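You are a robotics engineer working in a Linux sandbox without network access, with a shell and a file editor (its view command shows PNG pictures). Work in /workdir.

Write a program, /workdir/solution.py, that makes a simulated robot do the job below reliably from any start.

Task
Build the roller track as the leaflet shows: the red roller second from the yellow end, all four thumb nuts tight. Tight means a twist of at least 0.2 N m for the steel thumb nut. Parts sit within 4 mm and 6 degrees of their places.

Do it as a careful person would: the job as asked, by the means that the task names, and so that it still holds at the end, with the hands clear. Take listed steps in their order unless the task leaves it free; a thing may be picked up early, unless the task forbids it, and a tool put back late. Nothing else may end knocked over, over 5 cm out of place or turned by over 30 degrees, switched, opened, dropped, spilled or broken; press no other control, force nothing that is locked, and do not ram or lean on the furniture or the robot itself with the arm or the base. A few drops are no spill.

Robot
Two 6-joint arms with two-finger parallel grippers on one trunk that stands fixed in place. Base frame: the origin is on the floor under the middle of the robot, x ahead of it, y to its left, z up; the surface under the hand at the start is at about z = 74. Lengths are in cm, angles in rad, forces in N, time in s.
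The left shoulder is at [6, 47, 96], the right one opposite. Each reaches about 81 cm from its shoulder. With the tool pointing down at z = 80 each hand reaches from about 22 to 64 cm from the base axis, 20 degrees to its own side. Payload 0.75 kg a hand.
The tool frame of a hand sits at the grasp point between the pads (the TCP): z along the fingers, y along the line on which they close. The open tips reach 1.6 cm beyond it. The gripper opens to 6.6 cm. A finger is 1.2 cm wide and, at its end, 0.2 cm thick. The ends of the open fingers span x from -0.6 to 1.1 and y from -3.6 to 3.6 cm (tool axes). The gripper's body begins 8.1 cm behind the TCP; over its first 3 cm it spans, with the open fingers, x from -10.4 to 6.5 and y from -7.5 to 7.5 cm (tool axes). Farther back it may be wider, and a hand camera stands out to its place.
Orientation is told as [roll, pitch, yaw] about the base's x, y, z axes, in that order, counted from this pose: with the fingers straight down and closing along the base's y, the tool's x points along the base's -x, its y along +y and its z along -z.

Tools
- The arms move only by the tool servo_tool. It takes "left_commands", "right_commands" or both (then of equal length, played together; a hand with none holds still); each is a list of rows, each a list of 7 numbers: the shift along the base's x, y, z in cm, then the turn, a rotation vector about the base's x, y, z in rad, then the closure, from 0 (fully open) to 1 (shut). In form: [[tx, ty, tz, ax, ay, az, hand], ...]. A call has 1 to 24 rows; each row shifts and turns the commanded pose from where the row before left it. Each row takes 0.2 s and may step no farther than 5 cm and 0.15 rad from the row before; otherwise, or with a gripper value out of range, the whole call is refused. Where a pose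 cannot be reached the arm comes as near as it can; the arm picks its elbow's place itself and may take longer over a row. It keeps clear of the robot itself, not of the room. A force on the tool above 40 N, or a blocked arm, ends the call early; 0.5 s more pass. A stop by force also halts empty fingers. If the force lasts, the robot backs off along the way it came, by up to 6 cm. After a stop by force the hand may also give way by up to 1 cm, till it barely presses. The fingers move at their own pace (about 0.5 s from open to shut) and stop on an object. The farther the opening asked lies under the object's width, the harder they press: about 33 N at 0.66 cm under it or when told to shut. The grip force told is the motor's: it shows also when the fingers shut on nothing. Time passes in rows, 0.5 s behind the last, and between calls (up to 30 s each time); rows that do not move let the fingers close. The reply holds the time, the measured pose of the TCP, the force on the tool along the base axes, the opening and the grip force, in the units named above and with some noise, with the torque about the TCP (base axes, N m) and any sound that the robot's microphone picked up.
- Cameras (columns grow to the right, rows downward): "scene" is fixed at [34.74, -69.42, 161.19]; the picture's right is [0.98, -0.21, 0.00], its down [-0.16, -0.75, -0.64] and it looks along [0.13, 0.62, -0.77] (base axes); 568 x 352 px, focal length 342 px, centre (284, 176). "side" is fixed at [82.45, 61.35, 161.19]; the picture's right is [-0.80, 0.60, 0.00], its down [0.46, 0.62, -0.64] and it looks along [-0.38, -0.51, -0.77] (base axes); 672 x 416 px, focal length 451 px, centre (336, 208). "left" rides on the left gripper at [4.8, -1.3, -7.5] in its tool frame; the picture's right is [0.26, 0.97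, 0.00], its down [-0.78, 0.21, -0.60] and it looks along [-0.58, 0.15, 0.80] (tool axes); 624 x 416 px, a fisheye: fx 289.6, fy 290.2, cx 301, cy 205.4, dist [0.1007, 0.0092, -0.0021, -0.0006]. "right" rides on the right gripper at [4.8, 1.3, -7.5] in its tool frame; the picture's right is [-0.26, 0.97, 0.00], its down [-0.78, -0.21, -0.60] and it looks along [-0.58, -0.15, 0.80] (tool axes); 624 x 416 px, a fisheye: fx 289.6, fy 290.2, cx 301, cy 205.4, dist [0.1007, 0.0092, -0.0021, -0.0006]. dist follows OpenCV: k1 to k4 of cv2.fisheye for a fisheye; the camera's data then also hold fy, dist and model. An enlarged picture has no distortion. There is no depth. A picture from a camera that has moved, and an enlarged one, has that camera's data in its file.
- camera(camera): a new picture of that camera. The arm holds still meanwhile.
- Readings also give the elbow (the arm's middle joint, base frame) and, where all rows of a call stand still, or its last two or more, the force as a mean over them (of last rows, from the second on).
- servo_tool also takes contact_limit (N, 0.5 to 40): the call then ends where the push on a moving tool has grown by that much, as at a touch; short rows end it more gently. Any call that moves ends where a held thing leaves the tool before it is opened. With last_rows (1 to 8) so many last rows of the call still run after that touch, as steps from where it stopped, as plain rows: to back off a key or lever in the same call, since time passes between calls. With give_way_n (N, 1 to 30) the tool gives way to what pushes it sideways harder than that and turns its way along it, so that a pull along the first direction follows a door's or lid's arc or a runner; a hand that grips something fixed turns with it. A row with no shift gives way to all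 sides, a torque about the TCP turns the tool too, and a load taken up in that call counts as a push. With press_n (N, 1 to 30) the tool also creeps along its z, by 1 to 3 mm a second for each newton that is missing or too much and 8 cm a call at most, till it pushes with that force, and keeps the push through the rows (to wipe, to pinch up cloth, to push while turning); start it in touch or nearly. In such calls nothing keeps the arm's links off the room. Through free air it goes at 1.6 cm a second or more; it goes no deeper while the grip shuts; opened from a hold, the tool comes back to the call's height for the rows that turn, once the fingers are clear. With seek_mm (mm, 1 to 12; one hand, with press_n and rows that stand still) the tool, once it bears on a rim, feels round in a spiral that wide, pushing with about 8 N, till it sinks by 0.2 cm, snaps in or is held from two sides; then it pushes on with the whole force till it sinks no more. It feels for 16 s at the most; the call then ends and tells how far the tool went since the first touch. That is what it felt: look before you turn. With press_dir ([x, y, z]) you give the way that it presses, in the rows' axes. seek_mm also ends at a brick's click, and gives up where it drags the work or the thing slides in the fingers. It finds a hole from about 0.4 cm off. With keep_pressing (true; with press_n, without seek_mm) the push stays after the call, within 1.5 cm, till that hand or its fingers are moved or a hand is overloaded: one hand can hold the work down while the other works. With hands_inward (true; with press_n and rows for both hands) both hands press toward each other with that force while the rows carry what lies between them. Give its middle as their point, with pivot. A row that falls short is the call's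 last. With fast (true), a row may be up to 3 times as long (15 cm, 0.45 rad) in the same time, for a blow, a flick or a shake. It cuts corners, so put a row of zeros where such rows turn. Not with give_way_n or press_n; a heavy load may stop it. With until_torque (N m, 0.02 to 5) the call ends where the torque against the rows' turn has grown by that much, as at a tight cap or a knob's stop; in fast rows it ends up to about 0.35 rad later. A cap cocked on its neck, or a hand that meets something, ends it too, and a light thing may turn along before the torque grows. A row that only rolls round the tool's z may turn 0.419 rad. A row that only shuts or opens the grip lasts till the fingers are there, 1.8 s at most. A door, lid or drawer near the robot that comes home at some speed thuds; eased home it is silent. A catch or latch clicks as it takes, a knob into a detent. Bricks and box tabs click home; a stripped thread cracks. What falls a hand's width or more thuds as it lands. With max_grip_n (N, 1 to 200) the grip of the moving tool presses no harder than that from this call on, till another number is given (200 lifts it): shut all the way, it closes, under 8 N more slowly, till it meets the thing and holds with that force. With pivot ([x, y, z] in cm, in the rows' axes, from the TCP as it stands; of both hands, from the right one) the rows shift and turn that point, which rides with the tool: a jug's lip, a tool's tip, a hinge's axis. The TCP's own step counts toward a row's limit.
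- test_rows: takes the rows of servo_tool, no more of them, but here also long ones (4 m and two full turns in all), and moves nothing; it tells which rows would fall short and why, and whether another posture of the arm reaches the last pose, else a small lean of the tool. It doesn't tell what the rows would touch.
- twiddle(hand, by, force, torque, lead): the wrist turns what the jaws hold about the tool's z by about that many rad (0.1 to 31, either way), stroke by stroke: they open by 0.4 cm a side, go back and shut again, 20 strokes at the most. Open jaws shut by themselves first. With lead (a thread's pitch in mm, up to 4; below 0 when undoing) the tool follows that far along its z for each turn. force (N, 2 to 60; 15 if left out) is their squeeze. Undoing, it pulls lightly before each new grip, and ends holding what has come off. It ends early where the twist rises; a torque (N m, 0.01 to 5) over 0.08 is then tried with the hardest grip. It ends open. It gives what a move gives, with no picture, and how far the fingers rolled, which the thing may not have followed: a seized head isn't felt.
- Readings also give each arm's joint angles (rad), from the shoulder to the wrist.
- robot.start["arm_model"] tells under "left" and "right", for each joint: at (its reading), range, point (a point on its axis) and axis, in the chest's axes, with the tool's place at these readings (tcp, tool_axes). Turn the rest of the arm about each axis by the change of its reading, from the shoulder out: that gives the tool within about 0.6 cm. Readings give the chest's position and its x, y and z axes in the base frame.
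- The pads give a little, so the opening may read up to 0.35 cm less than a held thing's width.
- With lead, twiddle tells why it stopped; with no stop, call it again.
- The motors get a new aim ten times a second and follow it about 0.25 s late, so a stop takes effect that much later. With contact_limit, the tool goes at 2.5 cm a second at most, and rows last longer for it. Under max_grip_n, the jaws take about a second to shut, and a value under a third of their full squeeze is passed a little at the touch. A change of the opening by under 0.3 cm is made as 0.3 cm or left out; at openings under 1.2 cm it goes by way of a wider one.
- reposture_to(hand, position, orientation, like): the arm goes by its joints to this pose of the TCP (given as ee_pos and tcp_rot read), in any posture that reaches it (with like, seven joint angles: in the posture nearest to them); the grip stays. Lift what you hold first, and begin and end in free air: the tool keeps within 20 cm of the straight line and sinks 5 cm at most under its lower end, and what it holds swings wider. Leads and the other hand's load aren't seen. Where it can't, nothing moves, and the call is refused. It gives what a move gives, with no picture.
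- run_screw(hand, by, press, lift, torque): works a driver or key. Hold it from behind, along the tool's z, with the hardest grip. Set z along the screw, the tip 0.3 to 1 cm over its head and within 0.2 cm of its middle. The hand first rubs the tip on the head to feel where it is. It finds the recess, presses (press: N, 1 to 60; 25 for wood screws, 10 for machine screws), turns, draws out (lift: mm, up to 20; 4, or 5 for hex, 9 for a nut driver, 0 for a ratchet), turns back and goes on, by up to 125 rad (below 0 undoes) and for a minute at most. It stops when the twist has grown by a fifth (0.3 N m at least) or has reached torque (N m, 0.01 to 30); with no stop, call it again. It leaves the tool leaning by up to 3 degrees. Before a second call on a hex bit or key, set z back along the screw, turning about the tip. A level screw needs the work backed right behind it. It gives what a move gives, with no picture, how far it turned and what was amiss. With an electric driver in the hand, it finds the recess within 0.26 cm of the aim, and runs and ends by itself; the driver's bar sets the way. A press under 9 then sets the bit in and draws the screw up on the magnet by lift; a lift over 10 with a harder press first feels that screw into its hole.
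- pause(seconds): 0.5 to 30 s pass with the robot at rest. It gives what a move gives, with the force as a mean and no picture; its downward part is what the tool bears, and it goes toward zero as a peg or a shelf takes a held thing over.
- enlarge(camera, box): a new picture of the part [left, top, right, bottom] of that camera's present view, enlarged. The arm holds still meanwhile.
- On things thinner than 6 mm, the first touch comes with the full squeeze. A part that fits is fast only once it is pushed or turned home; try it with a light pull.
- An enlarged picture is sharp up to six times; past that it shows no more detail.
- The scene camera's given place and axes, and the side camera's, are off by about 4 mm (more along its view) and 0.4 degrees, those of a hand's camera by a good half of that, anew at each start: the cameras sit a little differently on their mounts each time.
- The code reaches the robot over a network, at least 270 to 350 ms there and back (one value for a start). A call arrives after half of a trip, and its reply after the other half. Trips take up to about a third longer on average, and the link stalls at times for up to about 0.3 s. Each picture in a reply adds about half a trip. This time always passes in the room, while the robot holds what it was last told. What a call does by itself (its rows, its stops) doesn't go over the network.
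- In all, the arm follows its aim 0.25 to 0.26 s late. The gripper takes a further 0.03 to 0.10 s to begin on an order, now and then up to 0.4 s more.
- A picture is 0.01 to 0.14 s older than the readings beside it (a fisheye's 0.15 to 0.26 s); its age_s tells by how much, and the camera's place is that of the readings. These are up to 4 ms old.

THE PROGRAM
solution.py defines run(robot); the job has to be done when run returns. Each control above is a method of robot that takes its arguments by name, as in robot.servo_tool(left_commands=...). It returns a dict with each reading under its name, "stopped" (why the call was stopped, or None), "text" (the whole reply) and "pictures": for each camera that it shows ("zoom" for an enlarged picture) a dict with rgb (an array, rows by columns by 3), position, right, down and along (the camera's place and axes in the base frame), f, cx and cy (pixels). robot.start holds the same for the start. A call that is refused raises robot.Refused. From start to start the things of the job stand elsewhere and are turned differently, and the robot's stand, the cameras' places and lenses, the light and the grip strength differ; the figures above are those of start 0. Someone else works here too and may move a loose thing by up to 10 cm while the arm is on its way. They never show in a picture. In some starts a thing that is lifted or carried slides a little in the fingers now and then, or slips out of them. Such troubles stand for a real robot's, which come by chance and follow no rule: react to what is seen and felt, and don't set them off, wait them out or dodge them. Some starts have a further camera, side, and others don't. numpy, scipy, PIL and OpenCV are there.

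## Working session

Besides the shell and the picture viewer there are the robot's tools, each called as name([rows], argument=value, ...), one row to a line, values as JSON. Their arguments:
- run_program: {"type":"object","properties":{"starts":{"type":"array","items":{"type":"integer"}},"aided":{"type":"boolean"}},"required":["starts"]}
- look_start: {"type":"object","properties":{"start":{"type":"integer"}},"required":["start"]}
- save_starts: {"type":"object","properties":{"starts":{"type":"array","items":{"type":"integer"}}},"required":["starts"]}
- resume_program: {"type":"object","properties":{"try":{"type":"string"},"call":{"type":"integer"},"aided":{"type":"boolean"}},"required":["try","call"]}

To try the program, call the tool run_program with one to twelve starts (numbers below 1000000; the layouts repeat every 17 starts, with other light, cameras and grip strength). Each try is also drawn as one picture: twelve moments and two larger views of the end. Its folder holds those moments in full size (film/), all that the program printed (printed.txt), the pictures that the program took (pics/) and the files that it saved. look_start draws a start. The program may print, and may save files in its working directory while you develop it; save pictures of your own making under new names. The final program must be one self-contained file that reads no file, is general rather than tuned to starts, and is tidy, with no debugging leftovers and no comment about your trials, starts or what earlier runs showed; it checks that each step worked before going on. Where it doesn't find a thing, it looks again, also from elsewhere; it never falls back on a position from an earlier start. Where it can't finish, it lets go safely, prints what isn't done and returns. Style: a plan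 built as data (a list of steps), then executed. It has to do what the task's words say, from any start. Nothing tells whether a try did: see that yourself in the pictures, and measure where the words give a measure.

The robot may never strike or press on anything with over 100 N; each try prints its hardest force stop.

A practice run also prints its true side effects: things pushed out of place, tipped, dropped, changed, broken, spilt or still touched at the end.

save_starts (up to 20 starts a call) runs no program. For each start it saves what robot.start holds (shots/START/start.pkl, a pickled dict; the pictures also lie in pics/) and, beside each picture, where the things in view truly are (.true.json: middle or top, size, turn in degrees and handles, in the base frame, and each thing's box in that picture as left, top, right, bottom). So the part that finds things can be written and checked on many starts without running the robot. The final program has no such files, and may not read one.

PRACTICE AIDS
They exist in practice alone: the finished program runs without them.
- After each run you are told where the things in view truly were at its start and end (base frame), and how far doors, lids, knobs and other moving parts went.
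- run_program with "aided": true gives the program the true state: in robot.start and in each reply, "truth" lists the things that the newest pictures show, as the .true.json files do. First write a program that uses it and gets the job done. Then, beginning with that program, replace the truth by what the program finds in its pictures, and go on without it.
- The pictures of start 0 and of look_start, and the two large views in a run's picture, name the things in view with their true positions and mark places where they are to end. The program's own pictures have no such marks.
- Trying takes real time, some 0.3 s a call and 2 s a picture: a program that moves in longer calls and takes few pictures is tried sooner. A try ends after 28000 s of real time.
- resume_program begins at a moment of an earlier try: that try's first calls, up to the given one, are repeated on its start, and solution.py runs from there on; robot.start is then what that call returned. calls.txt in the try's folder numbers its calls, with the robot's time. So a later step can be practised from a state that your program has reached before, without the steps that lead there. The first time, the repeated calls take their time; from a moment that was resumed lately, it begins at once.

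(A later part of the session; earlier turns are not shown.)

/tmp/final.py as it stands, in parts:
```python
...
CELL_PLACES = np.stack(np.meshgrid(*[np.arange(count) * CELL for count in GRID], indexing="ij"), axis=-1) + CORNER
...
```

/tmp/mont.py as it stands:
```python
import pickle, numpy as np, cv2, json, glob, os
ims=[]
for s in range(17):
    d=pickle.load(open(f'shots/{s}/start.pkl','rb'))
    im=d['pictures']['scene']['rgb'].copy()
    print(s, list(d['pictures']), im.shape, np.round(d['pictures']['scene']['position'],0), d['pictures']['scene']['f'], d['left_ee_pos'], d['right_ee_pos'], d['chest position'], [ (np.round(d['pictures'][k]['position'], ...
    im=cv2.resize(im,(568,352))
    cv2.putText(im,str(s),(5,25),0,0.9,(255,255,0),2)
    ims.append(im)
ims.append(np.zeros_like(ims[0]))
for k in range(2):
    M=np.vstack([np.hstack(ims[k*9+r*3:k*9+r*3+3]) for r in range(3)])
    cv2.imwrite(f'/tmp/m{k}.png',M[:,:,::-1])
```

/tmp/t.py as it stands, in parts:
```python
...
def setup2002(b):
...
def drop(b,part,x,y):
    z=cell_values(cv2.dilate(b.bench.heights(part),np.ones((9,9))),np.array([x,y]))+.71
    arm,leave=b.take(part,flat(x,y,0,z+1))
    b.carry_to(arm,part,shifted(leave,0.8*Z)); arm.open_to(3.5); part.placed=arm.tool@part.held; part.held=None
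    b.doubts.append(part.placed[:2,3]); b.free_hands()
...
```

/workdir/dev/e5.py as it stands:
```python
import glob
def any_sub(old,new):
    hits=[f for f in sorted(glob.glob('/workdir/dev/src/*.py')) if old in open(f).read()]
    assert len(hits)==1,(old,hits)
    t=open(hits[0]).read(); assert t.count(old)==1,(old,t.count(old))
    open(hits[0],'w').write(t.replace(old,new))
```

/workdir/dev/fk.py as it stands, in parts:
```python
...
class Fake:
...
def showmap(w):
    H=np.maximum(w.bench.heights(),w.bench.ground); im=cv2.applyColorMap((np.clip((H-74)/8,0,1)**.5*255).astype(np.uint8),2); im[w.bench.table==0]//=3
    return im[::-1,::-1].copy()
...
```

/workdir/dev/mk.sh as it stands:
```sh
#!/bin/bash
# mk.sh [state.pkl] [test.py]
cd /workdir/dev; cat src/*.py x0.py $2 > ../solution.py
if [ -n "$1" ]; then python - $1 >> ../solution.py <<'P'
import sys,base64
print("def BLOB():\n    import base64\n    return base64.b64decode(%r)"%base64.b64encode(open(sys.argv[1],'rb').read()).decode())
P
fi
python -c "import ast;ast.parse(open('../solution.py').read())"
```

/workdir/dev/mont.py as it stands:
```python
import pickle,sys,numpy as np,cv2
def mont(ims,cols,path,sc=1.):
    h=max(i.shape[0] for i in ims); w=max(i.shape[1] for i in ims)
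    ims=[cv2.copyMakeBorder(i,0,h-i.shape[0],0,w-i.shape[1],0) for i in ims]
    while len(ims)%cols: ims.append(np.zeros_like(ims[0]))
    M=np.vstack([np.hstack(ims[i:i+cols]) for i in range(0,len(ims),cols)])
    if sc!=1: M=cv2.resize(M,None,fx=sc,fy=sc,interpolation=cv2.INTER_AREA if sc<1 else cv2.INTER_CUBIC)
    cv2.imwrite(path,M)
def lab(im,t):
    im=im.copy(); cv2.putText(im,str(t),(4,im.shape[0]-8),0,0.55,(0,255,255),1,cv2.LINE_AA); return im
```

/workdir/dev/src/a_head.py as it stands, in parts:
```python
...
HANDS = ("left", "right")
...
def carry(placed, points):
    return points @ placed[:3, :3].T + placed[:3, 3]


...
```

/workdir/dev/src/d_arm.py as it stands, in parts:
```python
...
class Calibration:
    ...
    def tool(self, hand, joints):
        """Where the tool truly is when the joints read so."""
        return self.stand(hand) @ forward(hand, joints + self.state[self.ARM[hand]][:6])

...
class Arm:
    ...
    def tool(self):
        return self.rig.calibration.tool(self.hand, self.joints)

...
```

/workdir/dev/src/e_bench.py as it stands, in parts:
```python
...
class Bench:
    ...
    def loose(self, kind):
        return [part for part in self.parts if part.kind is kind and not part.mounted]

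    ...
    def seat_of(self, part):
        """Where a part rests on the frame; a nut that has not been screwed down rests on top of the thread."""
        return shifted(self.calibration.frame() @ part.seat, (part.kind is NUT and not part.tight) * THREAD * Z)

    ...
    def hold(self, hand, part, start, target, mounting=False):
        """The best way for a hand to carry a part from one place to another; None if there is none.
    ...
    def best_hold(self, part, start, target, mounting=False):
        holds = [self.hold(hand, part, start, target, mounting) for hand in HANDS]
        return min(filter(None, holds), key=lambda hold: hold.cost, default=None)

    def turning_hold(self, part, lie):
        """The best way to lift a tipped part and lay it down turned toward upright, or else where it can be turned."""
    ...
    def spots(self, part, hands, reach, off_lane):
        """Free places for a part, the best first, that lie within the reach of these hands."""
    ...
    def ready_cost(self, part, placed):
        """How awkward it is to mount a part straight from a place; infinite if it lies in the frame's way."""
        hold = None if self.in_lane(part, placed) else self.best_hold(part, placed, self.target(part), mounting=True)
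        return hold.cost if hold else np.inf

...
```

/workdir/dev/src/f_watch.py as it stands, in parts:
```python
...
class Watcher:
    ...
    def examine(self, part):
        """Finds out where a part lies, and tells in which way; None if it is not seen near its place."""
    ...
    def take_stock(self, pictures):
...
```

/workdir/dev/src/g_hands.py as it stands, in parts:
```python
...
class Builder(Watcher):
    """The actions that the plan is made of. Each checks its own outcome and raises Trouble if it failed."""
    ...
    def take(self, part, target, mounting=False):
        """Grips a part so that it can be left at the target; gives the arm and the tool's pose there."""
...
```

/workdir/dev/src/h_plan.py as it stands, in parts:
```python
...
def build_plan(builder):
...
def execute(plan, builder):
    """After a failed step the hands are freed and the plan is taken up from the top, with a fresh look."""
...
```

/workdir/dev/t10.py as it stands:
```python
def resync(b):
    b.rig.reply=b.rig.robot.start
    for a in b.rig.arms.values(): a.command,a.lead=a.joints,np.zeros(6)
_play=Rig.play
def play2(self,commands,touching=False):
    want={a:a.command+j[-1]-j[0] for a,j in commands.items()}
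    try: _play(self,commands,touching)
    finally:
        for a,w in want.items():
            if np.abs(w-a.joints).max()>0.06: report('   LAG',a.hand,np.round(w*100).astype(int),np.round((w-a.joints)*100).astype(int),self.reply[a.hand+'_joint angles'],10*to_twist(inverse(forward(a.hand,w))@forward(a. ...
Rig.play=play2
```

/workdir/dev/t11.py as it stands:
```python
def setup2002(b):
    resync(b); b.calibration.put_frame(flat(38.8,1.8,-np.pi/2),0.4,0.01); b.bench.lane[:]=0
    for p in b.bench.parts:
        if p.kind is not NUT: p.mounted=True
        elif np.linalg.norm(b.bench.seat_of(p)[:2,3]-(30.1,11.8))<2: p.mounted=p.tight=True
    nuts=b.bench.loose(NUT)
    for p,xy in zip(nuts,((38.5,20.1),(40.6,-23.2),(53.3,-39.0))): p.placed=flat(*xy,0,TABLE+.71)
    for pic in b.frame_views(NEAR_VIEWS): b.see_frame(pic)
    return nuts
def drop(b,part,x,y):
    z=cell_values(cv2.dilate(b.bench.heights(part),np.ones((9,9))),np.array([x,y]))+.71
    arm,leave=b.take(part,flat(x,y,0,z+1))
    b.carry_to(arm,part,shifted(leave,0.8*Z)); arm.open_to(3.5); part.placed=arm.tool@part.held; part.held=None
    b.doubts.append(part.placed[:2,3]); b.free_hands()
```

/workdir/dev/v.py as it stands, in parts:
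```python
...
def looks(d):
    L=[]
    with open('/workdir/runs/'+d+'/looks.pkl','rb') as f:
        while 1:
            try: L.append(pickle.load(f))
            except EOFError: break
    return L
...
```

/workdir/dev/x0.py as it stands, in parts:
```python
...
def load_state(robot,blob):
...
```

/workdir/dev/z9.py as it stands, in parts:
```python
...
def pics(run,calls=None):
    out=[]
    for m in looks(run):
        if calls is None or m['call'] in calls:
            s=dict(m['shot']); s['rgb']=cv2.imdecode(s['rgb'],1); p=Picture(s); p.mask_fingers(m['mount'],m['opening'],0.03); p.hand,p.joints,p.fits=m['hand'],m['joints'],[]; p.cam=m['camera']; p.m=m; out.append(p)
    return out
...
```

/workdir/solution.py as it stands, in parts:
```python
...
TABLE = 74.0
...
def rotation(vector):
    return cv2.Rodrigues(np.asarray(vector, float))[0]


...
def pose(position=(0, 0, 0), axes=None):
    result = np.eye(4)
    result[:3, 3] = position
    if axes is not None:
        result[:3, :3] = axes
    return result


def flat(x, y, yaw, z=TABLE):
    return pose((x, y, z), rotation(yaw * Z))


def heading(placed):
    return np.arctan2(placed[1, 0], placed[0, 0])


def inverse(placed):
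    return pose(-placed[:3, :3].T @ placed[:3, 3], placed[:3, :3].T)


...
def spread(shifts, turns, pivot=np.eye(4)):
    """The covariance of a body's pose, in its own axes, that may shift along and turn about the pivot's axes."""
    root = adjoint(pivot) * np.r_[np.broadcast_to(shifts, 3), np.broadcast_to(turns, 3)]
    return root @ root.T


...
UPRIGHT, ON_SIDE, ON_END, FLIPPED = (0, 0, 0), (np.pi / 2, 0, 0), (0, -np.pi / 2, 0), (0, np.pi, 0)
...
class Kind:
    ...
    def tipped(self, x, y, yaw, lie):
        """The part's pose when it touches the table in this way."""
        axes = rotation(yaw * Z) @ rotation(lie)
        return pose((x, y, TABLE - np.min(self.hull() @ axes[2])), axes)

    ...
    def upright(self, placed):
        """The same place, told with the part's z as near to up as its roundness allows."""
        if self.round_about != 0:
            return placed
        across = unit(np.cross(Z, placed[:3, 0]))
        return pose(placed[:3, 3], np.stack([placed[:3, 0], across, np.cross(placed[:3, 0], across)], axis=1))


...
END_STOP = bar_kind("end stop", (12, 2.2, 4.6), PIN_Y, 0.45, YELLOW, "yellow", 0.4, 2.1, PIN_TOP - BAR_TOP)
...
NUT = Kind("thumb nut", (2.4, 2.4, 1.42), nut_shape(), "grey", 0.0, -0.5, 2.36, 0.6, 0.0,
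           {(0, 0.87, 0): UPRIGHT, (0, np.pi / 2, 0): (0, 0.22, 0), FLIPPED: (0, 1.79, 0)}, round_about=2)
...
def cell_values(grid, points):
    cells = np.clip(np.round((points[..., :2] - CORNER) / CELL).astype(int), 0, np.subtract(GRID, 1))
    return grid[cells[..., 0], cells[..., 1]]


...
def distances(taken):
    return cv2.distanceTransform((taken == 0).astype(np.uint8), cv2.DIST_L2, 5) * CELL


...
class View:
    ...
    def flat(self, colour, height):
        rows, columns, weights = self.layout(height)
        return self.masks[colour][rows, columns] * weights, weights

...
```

```bash
cd /workdir/dev; cat > p41.py <<'E'
from e5 import any_sub
any_sub('''    righting: dict      # the ways it can lie tipped, each with the way to lay it down so that it gets nearer to upright
''','''    lies: tuple         # the ways in which it comes to lie when it tips over
''')
any_sub('''    def grip(self, tilt, offset):
        """The tool's pose in the part's axes."""''','''    def righted(self, lie):
        """The way to lay the tipped part down that brings it nearer to upright."""
        if lie == ON_SIDE:
            return ON_END if self is END_STOP else (0.57, 0, 0)
        return 0, max(lie[1] - 1.35, 0), 0

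    def grip(self, tilt, offset):
        """The tool's pose in the part's axes."""''')
any_sub("ON_END in (lie, self.righting.get(lie))","ON_END in (lie, self.righted(lie))")
any_sub('''    righting = {ON_SIDE: (0.57, 0, 0)} if size[2] < 3 else {ON_SIDE: ON_END, ON_END: UPRIGHT}
''','')
any_sub("entry, hole_x, righting)","entry, hole_x, (ON_SIDE,))")
any_sub("8.0, {}, round_about=0)","8.0, (), round_about=0)")
any_sub("{(0, 0.87, 0): UPRIGHT, (0, np.pi / 2, 0): (0, 0.22, 0), FLIPPED: (0, 1.79, 0)}, round_about=2)","((0, 0.87, 0), (0, np.pi / 2, 0), FLIPPED), round_about=2)")
any_sub("kind.righting.get(lie, UPRIGHT)","kind.righted(lie)")
any_sub("symmetry = 12 if lie == FLIPPED else 1 if kind is NUT else 2","symmetry = 2 if kind is not NUT else 12 if np.sin(lie[1]) < 0.15 else 1")
any_sub("for lie in (UPRIGHT, *(lie for lie in kind.righting if lie != ON_END)):","for lie in (UPRIGHT, *kind.lies):")
any_sub("for a in (UPRIGHT, *kind.righting)]","for a in (UPRIGHT, *kind.lies, None)]")
any_sub('''        """The ways in which a part may lie near its place: each with a pose, and that pose's covariance."""
''','''        """The ways in which a part may lie near its place: each with a pose, and that pose's covariance.

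        A nut on a roller rest or on the rollers may lie askew in any way, which is given as None.
        """
''')
any_sub('''                yield lie, placed, spread(shifts, turns, inverse(pose(axes=rotation(lie))))
''','''                yield lie, placed, spread(shifts, turns, inverse(pose(axes=rotation(lie))))
        by_rest = cell_values(distances(self.bench.ground > TABLE), part.placed[:3, 3]) < 2
        level = max(part.placed[2, 3], TABLE + 1.7 * by_rest)
        if kind is NUT and level > TABLE + 1.4:
            for tilt, yaw in itertools.product((0.5, 1.57, 2.64), np.arange(8) * np.pi / 4):
                yield None, flat(*part.placed[:2, 3], yaw, level) @ pose(axes=rotation(tilt * Y)), spread(0.5, 0.25)
''')
any_sub('''            scored.append((np.mean([fit.quality for fit in fits]) - 0.4 * (lie == UPRIGHT) * (1 - holes), lie, placed))
''','''            doubt = 0.4 * (placed[2, 2] > 0.75) * (1 - holes) + 0.1 * (lie is None)
            scored.append((np.mean([fit.quality for fit in fits]) - doubt, lie, placed))
''')
any_sub('''        yaw = heading(placed @ inverse(pose(axes=rotation(lie))))
        part.placed = kind.tipped(*placed[:2, 3], yaw, lie) if kind is NUT else kind.upright(placed)
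''','''        if lie is None:
            lie, yaw = (0, np.arccos(placed[2, 2]), 0), np.arctan2(placed[1, 2], placed[0, 2])
            part.placed = pose(placed[:3, 3], rotation(yaw * Z) @ rotation(lie))
        else:
            yaw = heading(placed @ inverse(pose(axes=rotation(lie))))
            part.placed = kind.tipped(*placed[:2, 3], yaw, lie) if kind is NUT else kind.upright(placed)
''')
E
python p41.py; grep -n "def test" -A25 ../runs/037_start2002/solution.py | cut -c1-200 | head -30; python - <<'E'
from fk import *
from v import looks
print([(m['call'],m['hand'][0],np.round(m['camera'][:3,3]).astype(int).tolist()) for m in looks('037_start2002') if 36<m['call']<70])
E
```

```text
2303:def test(b):
2304-    nuts=setup2002(b)
2305-    drop(b,nuts[1],37.0,-7.5); drop(b,nuts[2],52,-26)
2306-    b.follow_leads=lambda *a:None
2307-    for p in nuts: b.look_round(p)
2308-    try: b.survey()
2309-    except Trouble as t: print(t)
2310-def BLOB():
2311-    import base64
2312-    return base64.b64decode('eJztmweYTdf6h0cZvRM1QkSiRicS7D1RwyB61DCYMdpooxMjgkgm0UYXvfcedZ9RI5io0RIhCNF7ifqfce/nymT8M8fmfMd43+d575MrJ+P41m+t/a21tqC4IxYX8XhE75CcwXGa+bQJifiHpAHt2rYM8GnTuG27zgGBj3
[(41, 'l', [46, 22, 89]), (43, 'l', [36, 28, 87]), (45, 'l', [31, 18, 89]), (47, 'l', [41, 13, 90]), (50, 'r', [38, 0, 94]), (52, 'r', [29, -7, 94]), (54, 'r', [36, -16, 95]), (56, 'r', [45, -8, 94]), (59, 'r', [56, -19, 90]), (61, 'r', [45, -22, 90]), (63, 'r', [48, -33, 90]), (65, 'r', [59, -30, 90])]
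```

```bash
cd /workdir/dev; cat > z13.py <<'E'
from fk import *
from z9 import pics
import ld,zlib,time
f=Fake('032_start2002'); b=Builder(f); S=pickle.loads(zlib.decompress(open('old/s2002.pkl','rb').read()))
b.calibration.__dict__=S['cal']; b.bench.__dict__.update(S['bench']); b.calibrated=True; b.bench.lane[:]=0
P=pics('037_start2002',range(70,95)); b.calibration.state,b.calibration.covariance=P[-1].m['cal']
for p in b.bench.parts:
    if p.kind is not NUT: p.mounted=True
    elif np.linalg.norm(b.bench.seat_of(p)[:2,3]-(30.1,11.8))<2: p.mounted=p.tight=True
C=pics('037_start2002',range(40,66)); G={(38.5,20.1):C[:4],(37.1,-8.3):C[4:8],(51.8,-25.8):C[8:]}
class No(Exception): pass
def lr(part):
    for xy,c in G.items():
        if np.linalg.norm(part.placed[:2,3]-xy)<2: return c
    raise No
b.look_round=lr
ex=b.examine
def ex2(p):
    t=time.time()
    try: r=ex(p); print('   ->',r,p.placed[:3,3],'%.0f s'%(time.time()-t)); return r
    except No: return None
b.examine=ex2
t=time.time(); b.take_stock(P); print(time.time()-t)
for p in b.bench.loose(NUT):
    if p.placed is not None:
        lie=b.examine(p); h=b.bench.turning_hold(p,lie); print(h and (h.cost,h.hand,h.take[:3,3],h.take[:3,1],h.take[:3,2],h.leave[:3,3],h.leave[:3,2]))
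E
python z13.py 2>&1 | grep -v "candidate\|  part"
```

```text
  lead thumb nut 0.77 [ 52.   -25.5   74.71] 0
  examine thumb nut ['0.22', '0.37', '0.33', '0.00', '0.58'] [ 51.69 -25.71  75.76] [-51.23  24.69  82.26]
   -> (0, np.float64(0.6049047888679226), 0) [ 51.69 -25.71  75.76] 11 s
  lead thumb nut 0.53 [ 57.25 -16.75  74.71] 0
  lead thumb nut 0.52 [ 58.75 -32.    74.71] 0
  lead thumb nut 0.50 [ 49.25 -32.75  74.71] 0
  lead thumb nut 0.46 [ 47.75 -18.    74.71] 0
  lead thumb nut 0.41 [ 48.5  -25.    74.71] 0
  lead thumb nut 0.67 [37.   -7.75 78.86] 0
  examine thumb nut ['-0.01', '0.16', '0.31', '0.17', '0.58'] [36.85 -8.15 78.86] [-43.71  12.24  89.1 ]
   -> (0, np.float64(0.47117293017807355), 0) [36.85 -8.15 78.86] 13 s
41.70774054527283
  examine thumb nut ['0.01', '0.38', '0.36', '0.00', '0.64'] [ 51.7  -25.58  75.61] [-41.66 -38.82  82.2 ]
   -> (0, np.float64(0.6057995437015274), 0) [ 51.7  -25.58  75.61] 13 s
(np.float64(0.5070111774732748), 'right', array([ 51.64, -24.84,  77.25]), array([1.  , 0.08, 0.  ]), array([ 0.05, -0.6 , -0.8 ]), array([ 43.83, -31.47,  76.48]), array([ 0.04,  0.  , -1.  ]))
  examine thumb nut ['-0.12', '0.16', '0.28', '0.00', '0.60'] [36.84 -8.31 79.11] [-43.49 -19.19  87.98]
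   -> (0, np.float64(0.495379854383557), 0) [36.84 -8.31 79.11] 14 s
(np.float64(0.7433773089729095), 'left', array([37.01, -7.8 , 80.8 ]), array([ 0.95, -0.31,  0.  ]), array([-0.15, -0.46, -0.88]), array([37.72, 23.76, 76.45]), array([ 0., -0., -1.]))
```

```bash
cd /workdir/dev; sed -i 's/^t=time.time(); b.take_stock(P); print(time.time()-t)/print([(round(float(s),2),g[:3,3]) for s,g in b.leads_by_roundness(P)]); b.examine=lambda p:None; b.take_stock(P); print([p.placed for p in b.bench.loose(NUT)]); sys.exit()/' z13.py; python z13.py 2>&1 | cut -c1-900
```

```text
[(0.77, array([ 52.  , -25.5 ,  74.71])), (0.62, array([38.25, 20.25, 74.71])), (0.41, array([ 48.5 , -25.  ,  74.71])), (0.37, array([54.75, 43.  , 74.71])), (0.37, array([28.75, 69.  , 74.71])), (0.36, array([ 29.  , -57.25,  74.71])), (0.35, array([ 49.  , -31.25,  74.71])), (0.35, array([ 48.  , -19.  ,  74.71])), (0.34, array([45.25, 32.  , 74.71])), (0.33, array([ 58.5 , -30.5 ,  74.71])), (0.33, array([ 48.25, -22.25,  74.71])), (0.33, array([45.5 , 28.5 , 74.71])), (0.67, array([37.  , -7.75, 78.86])), (0.45, array([44.5 ,  9.25, 78.86])), (0.4, array([44.25,  4.5 , 78.86]))]
  candidate thumb nut 0.57 [44.75 42.75]
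  part thumb nut q 0.36 n 96 [ 1.63 -2.65  0.04  0.03 -0.06 -0.  ]
  candidate thumb nut 0.56 [45.5  26.75]
  part thumb nut q 0.32 n 100 [ 0.92  1.02  0.04  0.01  0.12 -0.  ]
  candidate thumb nut 0.55 [54.5 43. ]
  part thumb nut q 0.32 n 96 [ 1.48 -0.78 -0.02 -0.12  0.1   0.  ]
  candidate thumb nut 0.54 [ 73.75 -17.25]
  part thumb nut q 0.44 n 113 [ 1.43  1.84  0.03  0.    0.19 -0.  ]
  candidate thumb nut 0.53 [ 57.25 -16.75]
  part thumb nut q 0.29 n 104 [ 0.6   0.14  0.03 -0.15 -0.04 -0.  ]
  candidate thumb nut 0.52 [ 58.75 -32.  ]
  part thumb nut q 0.29 n 106 [-1.71  3.95 -0.2  -0.05 -0.   -0.  ]
  candidate thumb nut 0.50 [55. 28.]
  part thumb nut q 0.21 n 100 [ 2.82  0.7   0.02 -0.03  0.05 -0.  ]
  candidate thumb nut 0.50 [ 49.25 -32.75]
  part thumb nut q 0.43 n 98 [ 3.05 -2.24 -0.05 -0.11 -0.04 -0.  ]
  candidate thumb nut 0.50 [73.75 22.75]
  part thumb nut q 0.43 n 113 [ 1.84 -3.24  0.06  0.28  0.41  0.  ]
  candidate thumb nut 0.46 [ 47.75 -18.  ]
  part thumb nut q 0.39 n 96 [ 0.5   4.93 -0.01 -0.28  0.03  0.  ]
  candidate thumb nut 0.42 [70.5  69.75]
  part thumb nut q 0.20 n 113 [-1.69 -1.62 -0.26  0.15 -0.08 -0.  ]
  lead thumb nut 0.77 [ 52.   -25.5   74.71] 0
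  lead thumb nut 0.67 [37.   -7.75 78.86] 0
  lead thumb nut 0.62 [38.25 20.25 74.71] 0
  lead thumb nut 0.57 [44.75 42.75 74.71] 0
  lead thumb nut 0.56 [45.5  26.75 74.71] 0
  lead thumb nut 0.55 [54.5  43.   74.71] 0
  lead thumb nut 0.53 [ 57.25 -16.75  74.71] 0
  lead thumb nut 0.77 [ 52.   -25.5   74.71] 0
  lead thumb nut 0.52 [ 58.75 -32.    74.71] 0
  lead thumb nut 0.50 [55.   28.   74.71] 0
  lead thumb nut 0.50 [ 49.25 -32.75  74.71] 0
  lead thumb nut 0.46 [ 47.75 -18.    74.71] 0
  lead thumb nut 0.45 [44.5   9.25 78.86] 0
  lead thumb nut 0.67 [37.   -7.75 78.86] 0
  lead thumb nut 0.41 [ 48.5  -25.    74.71] 0
[None, None, None]
```

```bash
cd /workdir/dev; cat t10.py t11.py > /tmp/t.py; cat >> /tmp/t.py <<'E'
def test(b):
    nuts=setup2002(b)
    drop(b,nuts[1],37.0,-7.5); drop(b,nuts[2],52,-26)
    for p in nuts: p.placed=None
    b.doubts.append(np.array([40,22.]))
    print(execute(build_plan(b),b))
E
./mk.sh old/s2002.pkl /tmp/t.py
```

```text
(no output)
```

resume_program(try="032_start2002", call=637, aided=true)

```text
start 2002: the program ran to its end; ended at 1160 s after 33 calls; force stops 0; side effects: none; picture: runs/038_start2002/film.png
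truly, at the start (base frame, cm): track frame middle [58.7, 5.3, 78.0], turned -97.0 degrees; plain roller middle [50.3, 40.9, 76.1], turned -87.0 degrees; plain roller middle [50.6, 34.9, 76.1], turned -87.0 degrees; plain roller middle [53.3, -19.0, 76.1], turned -85.0 degrees; plain roller middle [53.8, -25.0, 76.1], turned -85.0 degrees; brake roller middle [50.9, 28.9, 76.1], turned -87.0 degrees; plain roller middle [54.3, -31.0, 76.1], turned -85.0 degrees; guide rail middle [31.2, 8.3, 75.1], turned -92.0 degrees; guide rail middle [38.7, 7.4, 75.1], turned -96.0 degrees; end stop middle [34.4, 34.5, 76.3], turned 46.0 degrees; entry block middle [68.2, 40.6, 75.3], turned -55.0 degrees; steel thumb nut middle [37.5, -13.7, 74.7], turned 36.0 degrees; steel thumb nut middle [33.1, -22.1, 74.7], turned 52.0 degrees; steel thumb nut middle [40.6, -23.2, 74.7], turned -158.0 degrees; steel thumb nut middle [53.3, -39.0, 74.7], turned 150.0 degrees; roller rest middle [53.8, -25.0, 74.5], turned -85.0 degrees
truly, at the end (base frame, cm): track frame middle [38.8, 1.8, 78.0], turned -90.0 degrees; plain roller middle [38.7, 14.3, 78.2], turned -90.0 degrees; plain roller middle [38.9, 9.3, 78.2], turned -90.0 degrees; plain roller middle [38.7, 4.4, 78.2], turned -90.0 degrees; plain roller middle [38.7, -0.6, 78.2], turned -90.0 degrees; brake roller middle [38.7, -5.6, 78.2], turned -90.0 degrees; plain roller middle [38.8, -10.7, 78.2], turned -90.0 degrees; guide rail middle [47.5, 1.9, 79.9], turned -90.0 degrees; guide rail middle [30.0, 1.9, 79.9], turned -90.0 degrees; end stop middle [38.8, -13.9, 79.3], turned -90.0 degrees; entry block middle [38.8, 17.6, 78.3], turned -90.0 degrees; steel thumb nut middle [38.5, 20.1, 74.7], turned -24.0 degrees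; steel thumb nut middle [30.1, 11.8, 81.7], turned 40.0 degrees; steel thumb nut middle [37.0, -8.0, 79.0], turned -150.0 degrees; steel thumb nut middle [52.9, -35.7, 75.3], turned -158.0 degrees; roller rest middle [53.8, -25.0, 74.5], turned -85.0 degrees
ay({self: self.commands(path)}, touching)
    ~~~~~~~~~~~~~^^^^^^^^^^^^^^^^^^^^^^^^^^^^^^^^^^^^^^^
  File "solution.py", line 2348, in play2
    try: _play(self,commands,touching)
         ~~~~~^^^^^^^^^^^^^^^^^^^^^^^^
  File "solution.py", line 907, in play
    self.break_off(commands, f"a move was stopped: {stopped}")
    ~~~~~~~~~~~~~~^^^^^^^^^^^^^^^^^^^^^^^^^^^^^^^^^^^^^^^^^^^^
  File "solution.py", line 919, in break_off
    raise Trouble(reason)
<run_path>.Trouble: a move was stopped: stopped in row 9 (right hand): the held thing left the tool; the commanded pose is now the measured one

end real 49 cpu 4 calls 33
```

```bash
cd /workdir/dev; cat t10.py t11.py > /tmp/t.py; cat >> /tmp/t.py <<'E'
def test(b):
    nuts=setup2002(b)
    for p in nuts: p.placed=None
    b.doubts.append(np.array([40,22.]))
    print(execute(build_plan(b),b))
E
./mk.sh old/s2002.pkl /tmp/t.py
```

```text
(no output)
```

resume_program(try="037_start2002", call=756, aided=true)

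```text
start 2002: the program ran to its end; ended at 3538 s after 895 calls; force stops 1, the hardest at 40 N; side effects: none; picture: runs/039_start2002/film.png
truly, at the start (base frame, cm): track frame middle [58.7, 5.3, 78.0], turned -97.0 degrees; plain roller middle [50.3, 40.9, 76.1], turned -87.0 degrees; plain roller middle [50.6, 34.9, 76.1], turned -87.0 degrees; plain roller middle [53.3, -19.0, 76.1], turned -85.0 degrees; plain roller middle [53.8, -25.0, 76.1], turned -85.0 degrees; brake roller middle [50.9, 28.9, 76.1], turned -87.0 degrees; plain roller middle [54.3, -31.0, 76.1], turned -85.0 degrees; guide rail middle [31.2, 8.3, 75.1], turned -92.0 degrees; guide rail middle [38.7, 7.4, 75.1], turned -96.0 degrees; end stop middle [34.4, 34.5, 76.3], turned 46.0 degrees; entry block middle [68.2, 40.6, 75.3], turned -55.0 degrees; steel thumb nut middle [37.5, -13.7, 74.7], turned 36.0 degrees; steel thumb nut middle [33.1, -22.1, 74.7], turned 52.0 degrees; steel thumb nut middle [40.6, -23.2, 74.7], turned -158.0 degrees; steel thumb nut middle [53.3, -39.0, 74.7], turned 150.0 degrees; roller rest middle [53.8, -25.0, 74.5], turned -85.0 degrees
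truly, at the end (base frame, cm): track frame middle [38.7, 1.9, 78.0], turned -90.0 degrees; plain roller middle [38.7, 14.4, 78.2], turned -90.0 degrees; plain roller middle [38.8, 9.4, 78.2], turned -90.0 degrees; plain roller middle [38.7, 4.4, 78.2], turned -90.0 degrees; plain roller middle [38.6, -0.6, 78.2], turned -90.0 degrees; brake roller middle [38.7, -5.6, 78.2], turned -90.0 degrees; plain roller middle [38.8, -10.6, 78.2], turned -90.0 degrees; guide rail middle [47.5, 1.9, 79.9], turned -90.0 degrees; guide rail middle [30.0, 2.0, 79.9], turned -90.0 degrees; end stop middle [38.8, -13.9, 79.3], turned -90.0 degrees; entry block middle [38.8, 17.6, 78.3], turned -90.0 degrees; steel thumb nut middle [36.3, 31.4, 74.7], turned -171.0 degrees; steel thumb nut middle [30.0, 11.9, 81.7], turned 40.0 degrees; steel thumb nut middle [47.4, 11.9, 81.7], turned -163.0 degrees; steel thumb nut middle [30.0, -8.1, 81.7], turned -55.0 degrees; roller rest middle [50.6, 35.0, 74.5], turned -87.0 degrees
 N (the readings are from after the stop); the commanded pose is now the measured one
mount thumb nut 3: a move was stopped: stopped in row 6 (right hand): the held thing left the tool; the commanded pose is now the measured one
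mount thumb nut 4: the thumb nut cannot be brought within reach
mount thumb nut 4: the thumb nut cannot be brought within reach
mount thumb nut 4: the thumb nut cannot be brought within reach
mount thumb nut 4: the thumb nut cannot be brought within reach
mount thumb nut 4: the thumb nut cannot be brought within reach
mount thumb nut 4: the thumb nut cannot be brought within reach
mount thumb nut 4: the thumb nut cannot be brought within reach
Step(title='mount thumb nut 4', action=functools.partial(<bound method Builder.mount of <<run_path>.Builder object at 0x7f8b751aa270>>, Part(kind=Kind(name='thumb nut', size=(2.4, 2.4, 1.42), shape=<<run_path>.Shape object at 0x7f8b751870b0>, colour='grey', offset=0.0, tips=-0.5, gripped=2.36, entry=0.6, span=0.0, lies=((0, 0.87, 0), (0, 1.5707963267948966, 0), (0, 3.141592653589793, 0)), round_about=2), seat=array([[ 1. ,  0. ,  0. , 10. ],
       [ 0. ,  1. ,  0. ,  8.7],
       [ 0. ,  0. ,  1. ,  7.7],
       [ 0. ,  0. ,  0. ,  1. ]]), placed=array([[ 1. ,  0. ,  0. , 36. ],
       [-0. ,  1. ,  0. , 31.4],
       [ 0. ,  0. ,  1. , 74.7],
       [ 0. ,  0. ,  0. ,  1. ]]), held=None, holder=<<run_path>.Arm object at 0x7f8b751ab380>, taken=array([[-0.5, -0.8,  0.4, 35.7],
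       [-0.6,  0.6,  0.5, 32.2],
       [-0.6, -0. , -0.8, 76.8],
       [ 0. ,  0. ,  0. ,  1. ]]), opening=2.3, mounted=False, tight=False)), done=functools.partial(<built-in function getattr>, Part(kind=Kind(name='thumb nut', size=(2.4, 2.4, 1.42), shape=<<run_path>.Shape object at 0x7f8b751870b0>, colour='grey', offset=0.0, tips=-0.5, gripped=2.36, entry=0.6, span=0.0, lies=((0, 0.87, 0), (0, 1.5707963267948966, 0), (0, 3.141592653589793, 0)), round_about=2), seat=array([[ 1. ,  0. ,  0. , 10. ],
       [ 0. ,  1. ,  0. ,  8.7],
       [ 0. ,  0. ,  1. ,  7.7],
       [ 0. ,  0. ,  0. ,  1. ]]), placed=array([[ 1. ,  0. ,  0. , 36. ],
       [-0. ,  1. ,  0. , 31.4],
       [ 0. ,  0. ,  1. , 74.7],
       [ 0. ,  0. ,  0. ,  1. ]]), held=None, holder=<<run_path>.Arm object at 0x7f8b751ab380>, taken=array([[-0.5, -0.8,  0.4, 35.7],
       [-0.6,  0.6,  0.5, 32.2],
       [-0.6, -0. , -0.8, 76.8],
       [ 0. ,  0. ,  0. ,  1. ]]), opening=2.3, mounted=False, tight=False), 'mounted'))
end real 2931 cpu 411 calls 895
```

```bash
cd /workdir/dev; grep -v "candidate\|  part thumb\|  frame \|stroke\|straddle" ../runs/039_start2002/report.txt | cut -c1-200 | head -150
```

```text
   9 1341.2 STEP find the frame and the parts
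  36 1377.3   lead thumb nut 0.78 [38.2 20.5 74.7] 0
  45 1411.7   examine thumb nut ['0.42', '0.35', '0.33', '0.49', '0.00'] [38.2 20.2 74.7] [   0.   -0. -100.]
  45 1411.7   lead thumb nut 0.61 [45.2 26.8 74.7] 0
  54 1452.8   examine thumb nut ['-0.14', '0.21', '0.25', '0.00', '0.18'] [45.7 27.  75.2] [-100.     0.     0.1]
  54 1452.8   lead thumb nut 0.75 [37.  -8.  78.9] 0
  63 1489.8   examine thumb nut ['0.04', '0.20', '0.25', '0.00', '0.60'] [36.8 -8.3 79.1] [-44.  -18.1  87.9]
  63 1489.8   lead thumb nut 0.41 [44.2 14.2 78.9] 0
  74 1537.0   examine thumb nut ['-0.15', '0.22', '0.29', '0.00', '0.22'] [46.6 13.8 75.2] [-100.   -0.   -0.]
  74 1537.0   lead thumb nut 0.61 [45.2 26.8 74.7] 0
  83 1578.5   examine thumb nut ['-0.12', '0.24', '0.26', '0.00', '0.20'] [45.7 27.  75.2] [-100.    0.   -0.]
  83 1578.5   lead thumb nut 0.64 [ 52.  -25.5  74.7] 0
  92 1620.2   examine thumb nut ['0.00', '0.31', '0.27', '0.24', '0.64'] [ 51.6 -25.7  75.7] [-56.9  -4.2  82.1]
  92 1620.2 STEP set upright what has tipped over
 103 1666.0   examine thumb nut ['0.28', '0.31', '0.33', '0.40', '0.00'] [38.2 20.1 74.7] [  -0.     0.1 -100. ]
 103 1666.0 TROUBLE set upright what has tipped over the thumb nut cannot be set upright
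 103 1666.0 STEP free the hands
 106 1680.8 STEP find the frame and the parts
 133 1714.7   lead thumb nut 0.87 [37.  -8.  78.9] 0
 141 1744.1   examine thumb nut ['0.00', '0.19', '0.29', '0.00', '0.62'] [36.9 -8.3 79.1] [-27.4  41.7  86.7]
 141 1744.1   lead thumb nut 0.74 [38.2 20.2 74.7] 0
 152 1794.2   examine thumb nut ['0.33', '0.34', '0.33', '0.47', '0.00'] [38.2 20.1 74.7] [   0.     0.1 -100. ]
 152 1794.2   lead thumb nut 0.69 [ 52.  -25.5  74.7] 0
 161 1835.2   examine thumb nut ['0.00', '0.32', '0.30', '0.24', '0.69'] [ 51.7 -25.8  75.9] [-54.4  -6.2  83.7]
 161 1835.2 STEP set upright what has tipped over
 170 1872.7   examine thumb nut ['0.03', '0.19', '0.27', '0.00', '0.60'] [36.8 -8.3 79. ] [-48.8 -18.2  85.4]
 170 1872.7 TURN thumb nut left 0.78 [37.  -7.8 80.7] [-0.2 -0.4 -0.9] [34.8 25.2 76.4] [-0.  0. -1.]
 180 1907.8    opening 2.37 33.0 [ 0.4 -0.5  1.4]
 180 1907.8    carry 21 [84.4 84.4 84.4 84.4 84.4 84.4 84.4 84.4 84.4 84.3 84.3 84.3 84.3 84.3 84.3 84.2 84.2 84.1 83.1 81.1 79.1]
 184 1916.5    lay [ 1.1 -0.9  1.3] [-1.4 20.2  3.8  1.  -4.2 -2. ]
 185 1917.7    lay [ 1.4 -1.   1.2] [  2.3  22.6   9.1  -3.4 -16.8  -3.7]
 198 1947.2   examine thumb nut ['0.66', '0.34', '0.29', '0.21', '0.00'] [34.6 25.4 74.7] [ -0.   -0.1 100. ]
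 207 1982.8   examine thumb nut ['0.40', '0.31', '0.31', '0.36', '0.00'] [38.2 20.3 74.7] [  0.1   0.1 100. ]
 216 2017.3   examine thumb nut ['0.00', '0.32', '0.30', '0.23', '0.66'] [ 51.6 -25.7  75.7] [-57.6  -4.4  81.6]
 216 2017.3 TURN thumb nut right 0.50 [ 51.6 -25.   77.4] [ 0.1 -0.6 -0.8] [ 43.8 -31.5  76.5] [ 0.  0. -1.]
 226 2050.5    opening 2.34 32.5 [ 0.7  0.8 -2.1]
 226 2050.5    carry 15 [81.4 81.4 81.2 79.2 79.2 79.2 79.  78.4 78.4 78.4 78.4 78.3 78.3 78.3 78.2]
 229 2057.8    lay [0.9 1.1 0.2] [-2.4 17.5 -6.5 -6.2  2.  -4. ]
 230 2059.0    lay [ 1.3  1.5 -0.1] [-5.1 19.9 -3.8 -0.3 -0.7 -5.9]
 243 2088.4   examine thumb nut ['0.81', '0.30', '0.21', '0.23', '0.00'] [ 43.7 -31.4  74.7] [ -0.1   0.2 100. ]
 243 2088.4 STEP mount thumb nut 2
 243 2088.4 TAKE thumb nut left 0.11 [34.6 25.4 74.7] to [47.3 11.9 82.3] mounting
 252 2112.8    opening 2.37 32.7 [ 0.1 -0.  -2.7]
 253 2112.8   held thumb nut q 0.94 n 80 [-0.5  0.6  0.8  1.8  9.8  0. ] [0.2 0.1 1.2] holes 1.00
 253 2112.8    carry 14 [77.7 79.1 81.1 83.1 83.3 83.3 83.3 83.4 84.7 85.3 85.8 85.8 85.8 85.8]
 255 2118.0   held thumb nut q 0.79 n 80 [ 0.1 -0.  -0.1  2.   0.3 -0.1] [0.2 0.1 1.1] holes 0.75
 261 2124.7   held thumb nut q 0.86 n 80 [-0.  -0.1 -0.1  1.3  1.3 -0. ] [0.2 0.  1.1] holes 1.00
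 263 2126.5   held thumb nut q 0.90 n 80 [-0.1  0.   0.2  2.  -3.5 -0.1] [0.1 0.  1.2] holes 1.00
 263 2126.5    insert thumb nut -0.1 0.2 0.58 [ 2.3 -1.1] [ 3.8 26.4  8.6 -4.7 -4.4  6.2]
 265 2131.3   held thumb nut q 0.96 n 80 [-0.1 -0.   0.1  0.8 20.  -0. ] [0.1 0.  1.2] holes 1.00
 265 2131.3    insert thumb nut -0.1 0.28 0.08 [-0.5 -0. ] [  0.8  20.9 -10.7   2.2  14.7  12. ]
 270 2137.0    seated thumb nut 0.11 0.000
 270 2137.0 STEP tighten thumb nut 2
 311 2253.2 NOTE stopped in row 9 (left hand): the torque grew by the amount asked; the commanded pose is now the measured one
 325 2275.0    snug [0.0, 0.05, 0.16, 0.17, 0.2, 0.24, 0.31, 0.32] 32.4 2.34
 329 2279.1    seated thumb nut 0.13 0.001
 329 2279.1 STEP mount thumb nut 3
 329 2279.1 TROUBLE mount thumb nut 3 the thumb nut cannot be brought within reach
 329 2279.1 STEP free the hands
 332 2287.6 STEP find the frame and the parts
 359 2321.3   earlier thumb nut [38.2 20.3]
 359 2321.3 STEP set upright what has tipped over
 367 2349.8   examine thumb nut ['0.83', '0.30', '0.22', '0.18', '0.00'] [ 43.6 -31.3  74.7] [ -0.2   0.1 100. ]
 378 2388.1   examine thumb nut ['0.18', '0.30', '0.31', '0.42', '0.00'] [38.2 20.1 74.7] [   0.     0.1 -100. ]
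 378 2388.1 TURN thumb nut left 0.54 [38.2 20.7 76.2] [-0.  -0.6 -0.8] [38.6 24.7 76.3] [-0.6 -0.3 -0.8]
 386 2412.4    opening 2.37 33.1 [ 2.2 -0.4 -0.5]
 386 2412.4    carry 20 [83.6 83.7 83.7 83.7 81.7 79.7 78.5 78.6 78.6 78.6 78.6 78.6 78.9 79.8 80.4 80.4 80.4 80.3 79.9 78.4]
 390 2421.8    lay [-0.5  0.3 -2.2] [ 2.7 13.9  1.5  1.1  2.  -0.3]
 391 2422.8    lay [-0.3  0.2 -2.3] [ 3.9 13.2 -4.9 -5.9 -1.8  0.2]
 405 2456.1   examine thumb nut ['0.00', '0.36', '0.54', '0.25', '0.00'] [37.5 24.7 75.3] [-100.    -0.    -0.2]
 405 2456.1 TURN thumb nut left 3.55 [38.1 25.  76.4] [-0.5 -0.3 -0.8] [39.  33.8 76.4] [ 0.   0.6 -0.8]
 411 2475.6    opening 2.34 33.1 [ 0.8 -0.6 -2.2]
 411 2475.6    carry 17 [79.  79.9 80.3 80.3 81.2 81.6 82.9 84.7 84.7 84.7 84.7 83.3 83.3 83.3 83.3 83.3 83.3]
 415 2485.0 NOTE stopped in row 4 (left hand): the force on the tool passed its limit at 40 N (the readings are from after the stop); the commanded pose is now the measured one
 415 2485.0    LAG left [ 66  67 183 -56 111 -53] [ 1  5 -1 -1 -1 11] [0.648, 0.621, 0.0, 1.836, -0.557, 1.122, -0.634] [ 10.    5.1 -12.5  -0.1  -0.2   0.7]
 415 2485.0 TROUBLE set upright what has tipped over a move was stopped: stopped in row 4 (left hand): the force on the tool passed its limit at 40 N (the readings are from after the stop); the comman
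 415 2485.0 STEP free the hands
 415 2485.0    carry 18 [83.2 83.2 83.2 83.2 83.2 83.2 84.6 84.6 84.6 84.6 84.2 82.2 81.1 80.7 80.3 80.3 79.9 78.6]
 418 2493.0    lay [ 1.3 -0.6  0.2] [-1.6 14.3 -0.9  0.1 -7.7 -2.5]
 419 2494.1    lay [ 1.5 -0.6  0.1] [  3.6  18.6   9.8  -2.3 -10.4   2.7]
 423 2501.2 STEP find the frame and the parts
 450 2534.9   lead thumb nut 0.77 [37.8 24.5 74.7] 0
 459 2571.3   examine thumb nut ['0.23', '0.38', '0.58', '0.31', '0.00'] [37.7 24.5 75.3] [-100.    -0.    -0.1]
 459 2571.3 STEP set upright what has tipped over
 468 2607.0   examine thumb nut ['0.82', '0.29', '0.20', '0.21', '0.00'] [ 43.7 -31.4  74.7] [ -0.2   0.1 100. ]
 479 2646.8   examine thumb nut ['0.20', '0.38', '0.57', '0.33', '0.00'] [37.8 24.6 75.3] [-100.     0.     0.2]
 479 2646.8 TURN thumb nut left 3.54 [38.4 24.9 76.4] [-0.5 -0.3 -0.8] [36.4 33.6 76.4] [-0.3 -0.5 -0.8]
 487 2669.0    opening 2.30 33.2 [ 0.1  0.4 -0.6]
 487 2669.0    carry 8 [78.2 78.2 78.2 78.2 78.2 78.2 78.2 78.2]
 490 2673.9    lay [ 2.  -0.6 -0.5] [ 0.2 18.3 -4.  -5.7  4.9 -2.2]
 491 2674.9    lay [ 2.3 -0.5 -0.5] [ 0.1 17.2 -0.5 -6.4 -3.  -5.1]
 505 2708.3   examine thumb nut ['0.10', '0.38', '0.56', '0.31', '0.00'] [36.1 32.9 75.3] [-100.    0.    0.]
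 505 2708.3 TURN thumb nut left 0.36 [35.6 32.2 76.7] [ 0.3  0.5 -0.8] [36.7 32.5 76. ] [-0.4 -0.5 -0.8]
 513 2729.4    opening 2.30 32.5 [0.9 0.2 1.6]
 513 2729.4    carry 12 [79.4 79.4 78.9 78.8 78.8 78.8 78.7 78.6 78.5 78.3 78.1 77.9]
 516 2735.5    lay [-0.5  0.6  0.1] [ 3.7 16.  -6.   5.8 -9.7 -0.5]
 517 2736.5    lay [ 0.6  1.4 -1. ] [  8.5  16.1  -3.9   3.  -14.3   5.2]
 531 2769.9   examine thumb nut ['0.64', '0.34', '0.29', '0.25', '0.00'] [35.9 31.7 74.8] [ -0.1   0.  100. ]
 531 2769.9 STEP mount thumb nut 3
 531 2769.9 TAKE thumb nut right 0.00 [ 43.7 -31.4  74.7] to [29.8 -8.  82.3] mounting
 540 2793.9    opening 2.37 32.8 [ 0.8 -0.  -1.4]
 541 2793.9   held thumb nut q 0.93 n 80 [-0.6  0.1  0.  -0.8  2.3  0. ] [0.2 0.  1.2] holes 1.00
 541 2793.9    carry 20 [77.8 77.8 77.8 77.8 77.8 77.8 77.8 77.8 79.2 81.2 83.2 85.2 85.4 85.4 85.4 85.4 85.9 85.9 85.9 85.9]
 542 2796.8 NOTE stopped in row 6 (right hand): the held thing left the tool; the commanded pose is now the measured one
 542 2796.8    LAG right [103  42 150  -1 118   0] [ 54  -8 -37   1  43   8] [0.49, 0.506, 0.0, 1.874, -0.021, 0.759, -0.079] [ 124.2 -204.8  127.5    0.1    0.4    4.5]
 542 2796.8 TROUBLE mount thumb nut 3 a move was stopped: stopped in row 6 (right hand): the held thing left the tool; the commanded pose is now the measured one
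 542 2796.8 STEP free the hands
 545 2802.8 STEP find the frame and the parts
 572 2836.3 STEP set upright what has tipped over
 581 2864.3   examine thumb nut ['0.55', '0.34', '0.24', '0.24', '0.00'] [36.1 31.4 74.7] [  0.   -0.1 100. ]
 581 2864.3 STEP mount thumb nut 3
 581 2864.3 TAKE thumb nut right 0.01 [ 43.4 -28.8  74.7] to [29.9 -8.1 82.3] mounting
 584 2880.6   holes 1.00
 590 2888.2    opening 2.34 33.4 [-2.2 -0.2 -0.1]
 591 2888.2   held thumb nut q 0.97 n 80 [ 0.7  0.  -0.2  1.1 -2.5 -0. ] [0.  0.  1.3] holes 1.00
 591 2888.2    carry 17 [77.9 77.9 77.9 77.9 79.5 81.5 83.5 85.5 85.5 85.5 85.5 85.5 85.5 86.  86.  86.  86. ]
 593 2894.0   held thumb nut q 0.90 n 80 [ -0.    0.1  -0.   -0.1 -12.6  -0.1] [0.  0.  1.3] holes 1.00
 595 2896.3   held thumb nut q 0.94 n 80 [ 0.1 -0.1  0.   0.2  1.6  0.1] [0.1 0.  1.3] holes 1.00
 597 2898.2   held thumb nut q 0.93 n 80 [ 0.1 -0.1  0.1  0.4 47.   0.1] [ 0.1 -0.   1.3] holes 1.00
 597 2898.2    insert thumb nut -0.1 0.2 0.44 [1.5 2.1] [ -2.7  21.6  15.7  -0.6 -13.2  -6.7]
 599 2903.0   held thumb nut q 0.86 n 80 [ 0.7  0.  -0.6  0.7 -6.2 -0.1] [ 0.1 -0.   1.3] holes 1.00
 599 2903.0    insert thumb nut -0.1 0.28 0.04 [0.6 0.1] [ -0.5 -14.9  12.3   2.6   5.9  -5.8]
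 604 2909.9    seated thumb nut 0.12 0.001
 604 2909.9 STEP tighten thumb nut 3
 641 3028.6 NOTE stopped in row 8 (right hand): the torque grew by the amount asked; the commanded pose is now the measured one
 654 3048.2    snug [0.0, 0.02, 0.09, 0.21, 0.27, 0.34] 33.2 2.37
 658 3053.0    seated thumb nut 0.16 0.000
 658 3053.0 STEP mount thumb nut 4
 658 3053.0 TROUBLE mount thumb nut 4 the thumb nut cannot be brought within reach
 658 3053.0 STEP free the hands
 661 3061.8 STEP find the frame and the parts
 688 3095.4 STEP set upright what has tipped over
 697 3124.8   examine thumb nut ['0.53', '0.36', '0.28', '0.20', '0.00'] [36.2 31.6 74.7] [ -0.1   0.1 100. ]
 697 3124.8 STEP mount thumb nut 4
 697 3124.8 TROUBLE mount thumb nut 4 the thumb nut cannot be brought within reach
 697 3124.8 STEP free the hands
 700 3142.0 STEP find the frame and the parts
 727 3175.9 STEP set upright what has tipped over
 736 3205.6   examine thumb nut ['0.53', '0.35', '0.30', '0.22', '0.00'] [36.1 31.4 74.7] [ -0.   -0.1 100. ]
 736 3205.6 STEP mount thumb nut 4
 736 3205.6 TROUBLE mount thumb nut 4 the thumb nut cannot be brought within reach
 736 3205.6 STEP free the hands
 739 3222.3 STEP find the frame and the parts
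 766 3256.1 STEP set upright what has tipped over
 775 3285.9   examine thumb nut ['0.55', '0.36', '0.34', '0.22', '0.00'] [36.1 31.3 74.7] [ -0.1  -0.1 100. ]
 775 3285.9 STEP mount thumb nut 4
 775 3285.9 TROUBLE mount thumb nut 4 the thumb nut cannot be brought within reach
 775 3285.9 STEP free the hands
 778 3303.7 STEP find the frame and the parts
 805 3337.3 STEP set upright what has tipped over
```

```bash
cd /workdir/dev; ls ../runs/039_start2002/ | tr '\n' ' '; cat > z14.py <<'E'
from fk import *
import ld,zlib
exec(open('x0.py').read().split('def load_state')[1].split('_init=')[0].join(['def load_state','']),ld.__dict__); ld.STATE={}
def st(f): return ld.load_state(None,open(f,'rb').read())
if __name__=='__main__':
    b=st('../runs/039_start2002/state_0658.pkl'); B=b.bench; p=B.loose(NUT)[0]
    print(p.placed[:3,3],B.seat_of(p)[:3,3], 'edge',CELL_PLACES[B.table[:,288]>0,288][0])
    for hands,reach in ((HANDS,58),(HANDS,66)):
        for s in B.spots(p,hands,reach,False):
            h=B.best_hold(p,p.placed,s); r=B.hold('right',p,s,s); print(reach,s[:2,3],h and (h.hand,round(h.cost,2)),r and round(r.cost,2),B.ready_cost(p,s))
    T=b.calibration.tool('left',np.array([0.648, 0.621,1.836, -0.557, 1.122, -0.634])); print(T)
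    for q in ((-10.4,0,-8.1),(-10.4,0,-11),(6.5,0,-8.1),(0,7.5,-8.1),(0,-7.5,-8.1),(-9.1,0,-12.9),(4.8,-1.3,-7.5)): print(q,carry(T,np.array(q)))
    cv2.imwrite('/tmp/v.png',cv2.resize(showmap(b),None,fx=1.6,fy=1.6,interpolation=0))
E
python z14.py; sed -n '1165,1175p' ../runs/039_start2002/calls.txt | cut -c1-150
```

```text
calls.txt film film.png looks.pkl pics printed.txt report.txt rolls.txt solution.py state_0009.pkl state_0092.pkl state_0103.pkl state_0106.pkl state_0161.pkl state_0243.pkl state_0270.pkl state_0329.pkl state_0332.pkl state_0359.pkl state_0415.pkl state_0423.pkl state_0459.pkl state_0531.pkl state_0542.pkl state_0545.pkl state_0572.pkl state_0581.pkl state_0604.pkl state_0658.pkl state_0661.pkl state_0688.pkl state_0697.pkl state_0700.pkl state_0727.pkl state_0736.pkl state_0739.pkl state_0766.pkl state_0775.pkl state_0778.pkl state_0805.pkl state_0814.pkl state_0817.pkl state_0844.pkl state_0853.pkl state_0856.pkl state_0883.pkl state_0892.pkl [36.06 31.39 74.71] [47.3  -8.03 82.31] edge [27.75  0.  ]
[[ 0.08  1.    0.05 39.62]
 [ 0.8  -0.09  0.59 33.67]
 [ 0.59 -0.01 -0.81 77.5 ]
 [ 0.    0.    0.    1.  ]]
(-10.4, 0, -8.1) [38.4  20.55 77.88]
(-10.4, 0, -11) [38.26 18.84 80.22]
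(6.5, 0, -8.1) [39.77 34.11 87.88]
(0, 7.5, -8.1) [46.71 28.2  83.95]
(0, -7.5, -8.1) [31.78 29.59 84.11]
(-9.1, 0, -12.9) [38.28 18.76 82.52]
(4.8, -1.3, -7.5) [38.37 33.22 86.4 ]
1165 2473.2 s servo_tool
1166 2474.4 s servo_tool
1167 2475.6 s servo_tool
1168 2481.3 s servo_tool
1169 2482.3 s servo_tool
1170 2483.4 s servo_tool
1171 2485.0 s servo_tool
1172 2490.7 s servo_tool
1173 2491.8 s servo_tool
1174 2493.0 s servo_tool
1175 2494.1 s servo_tool
```

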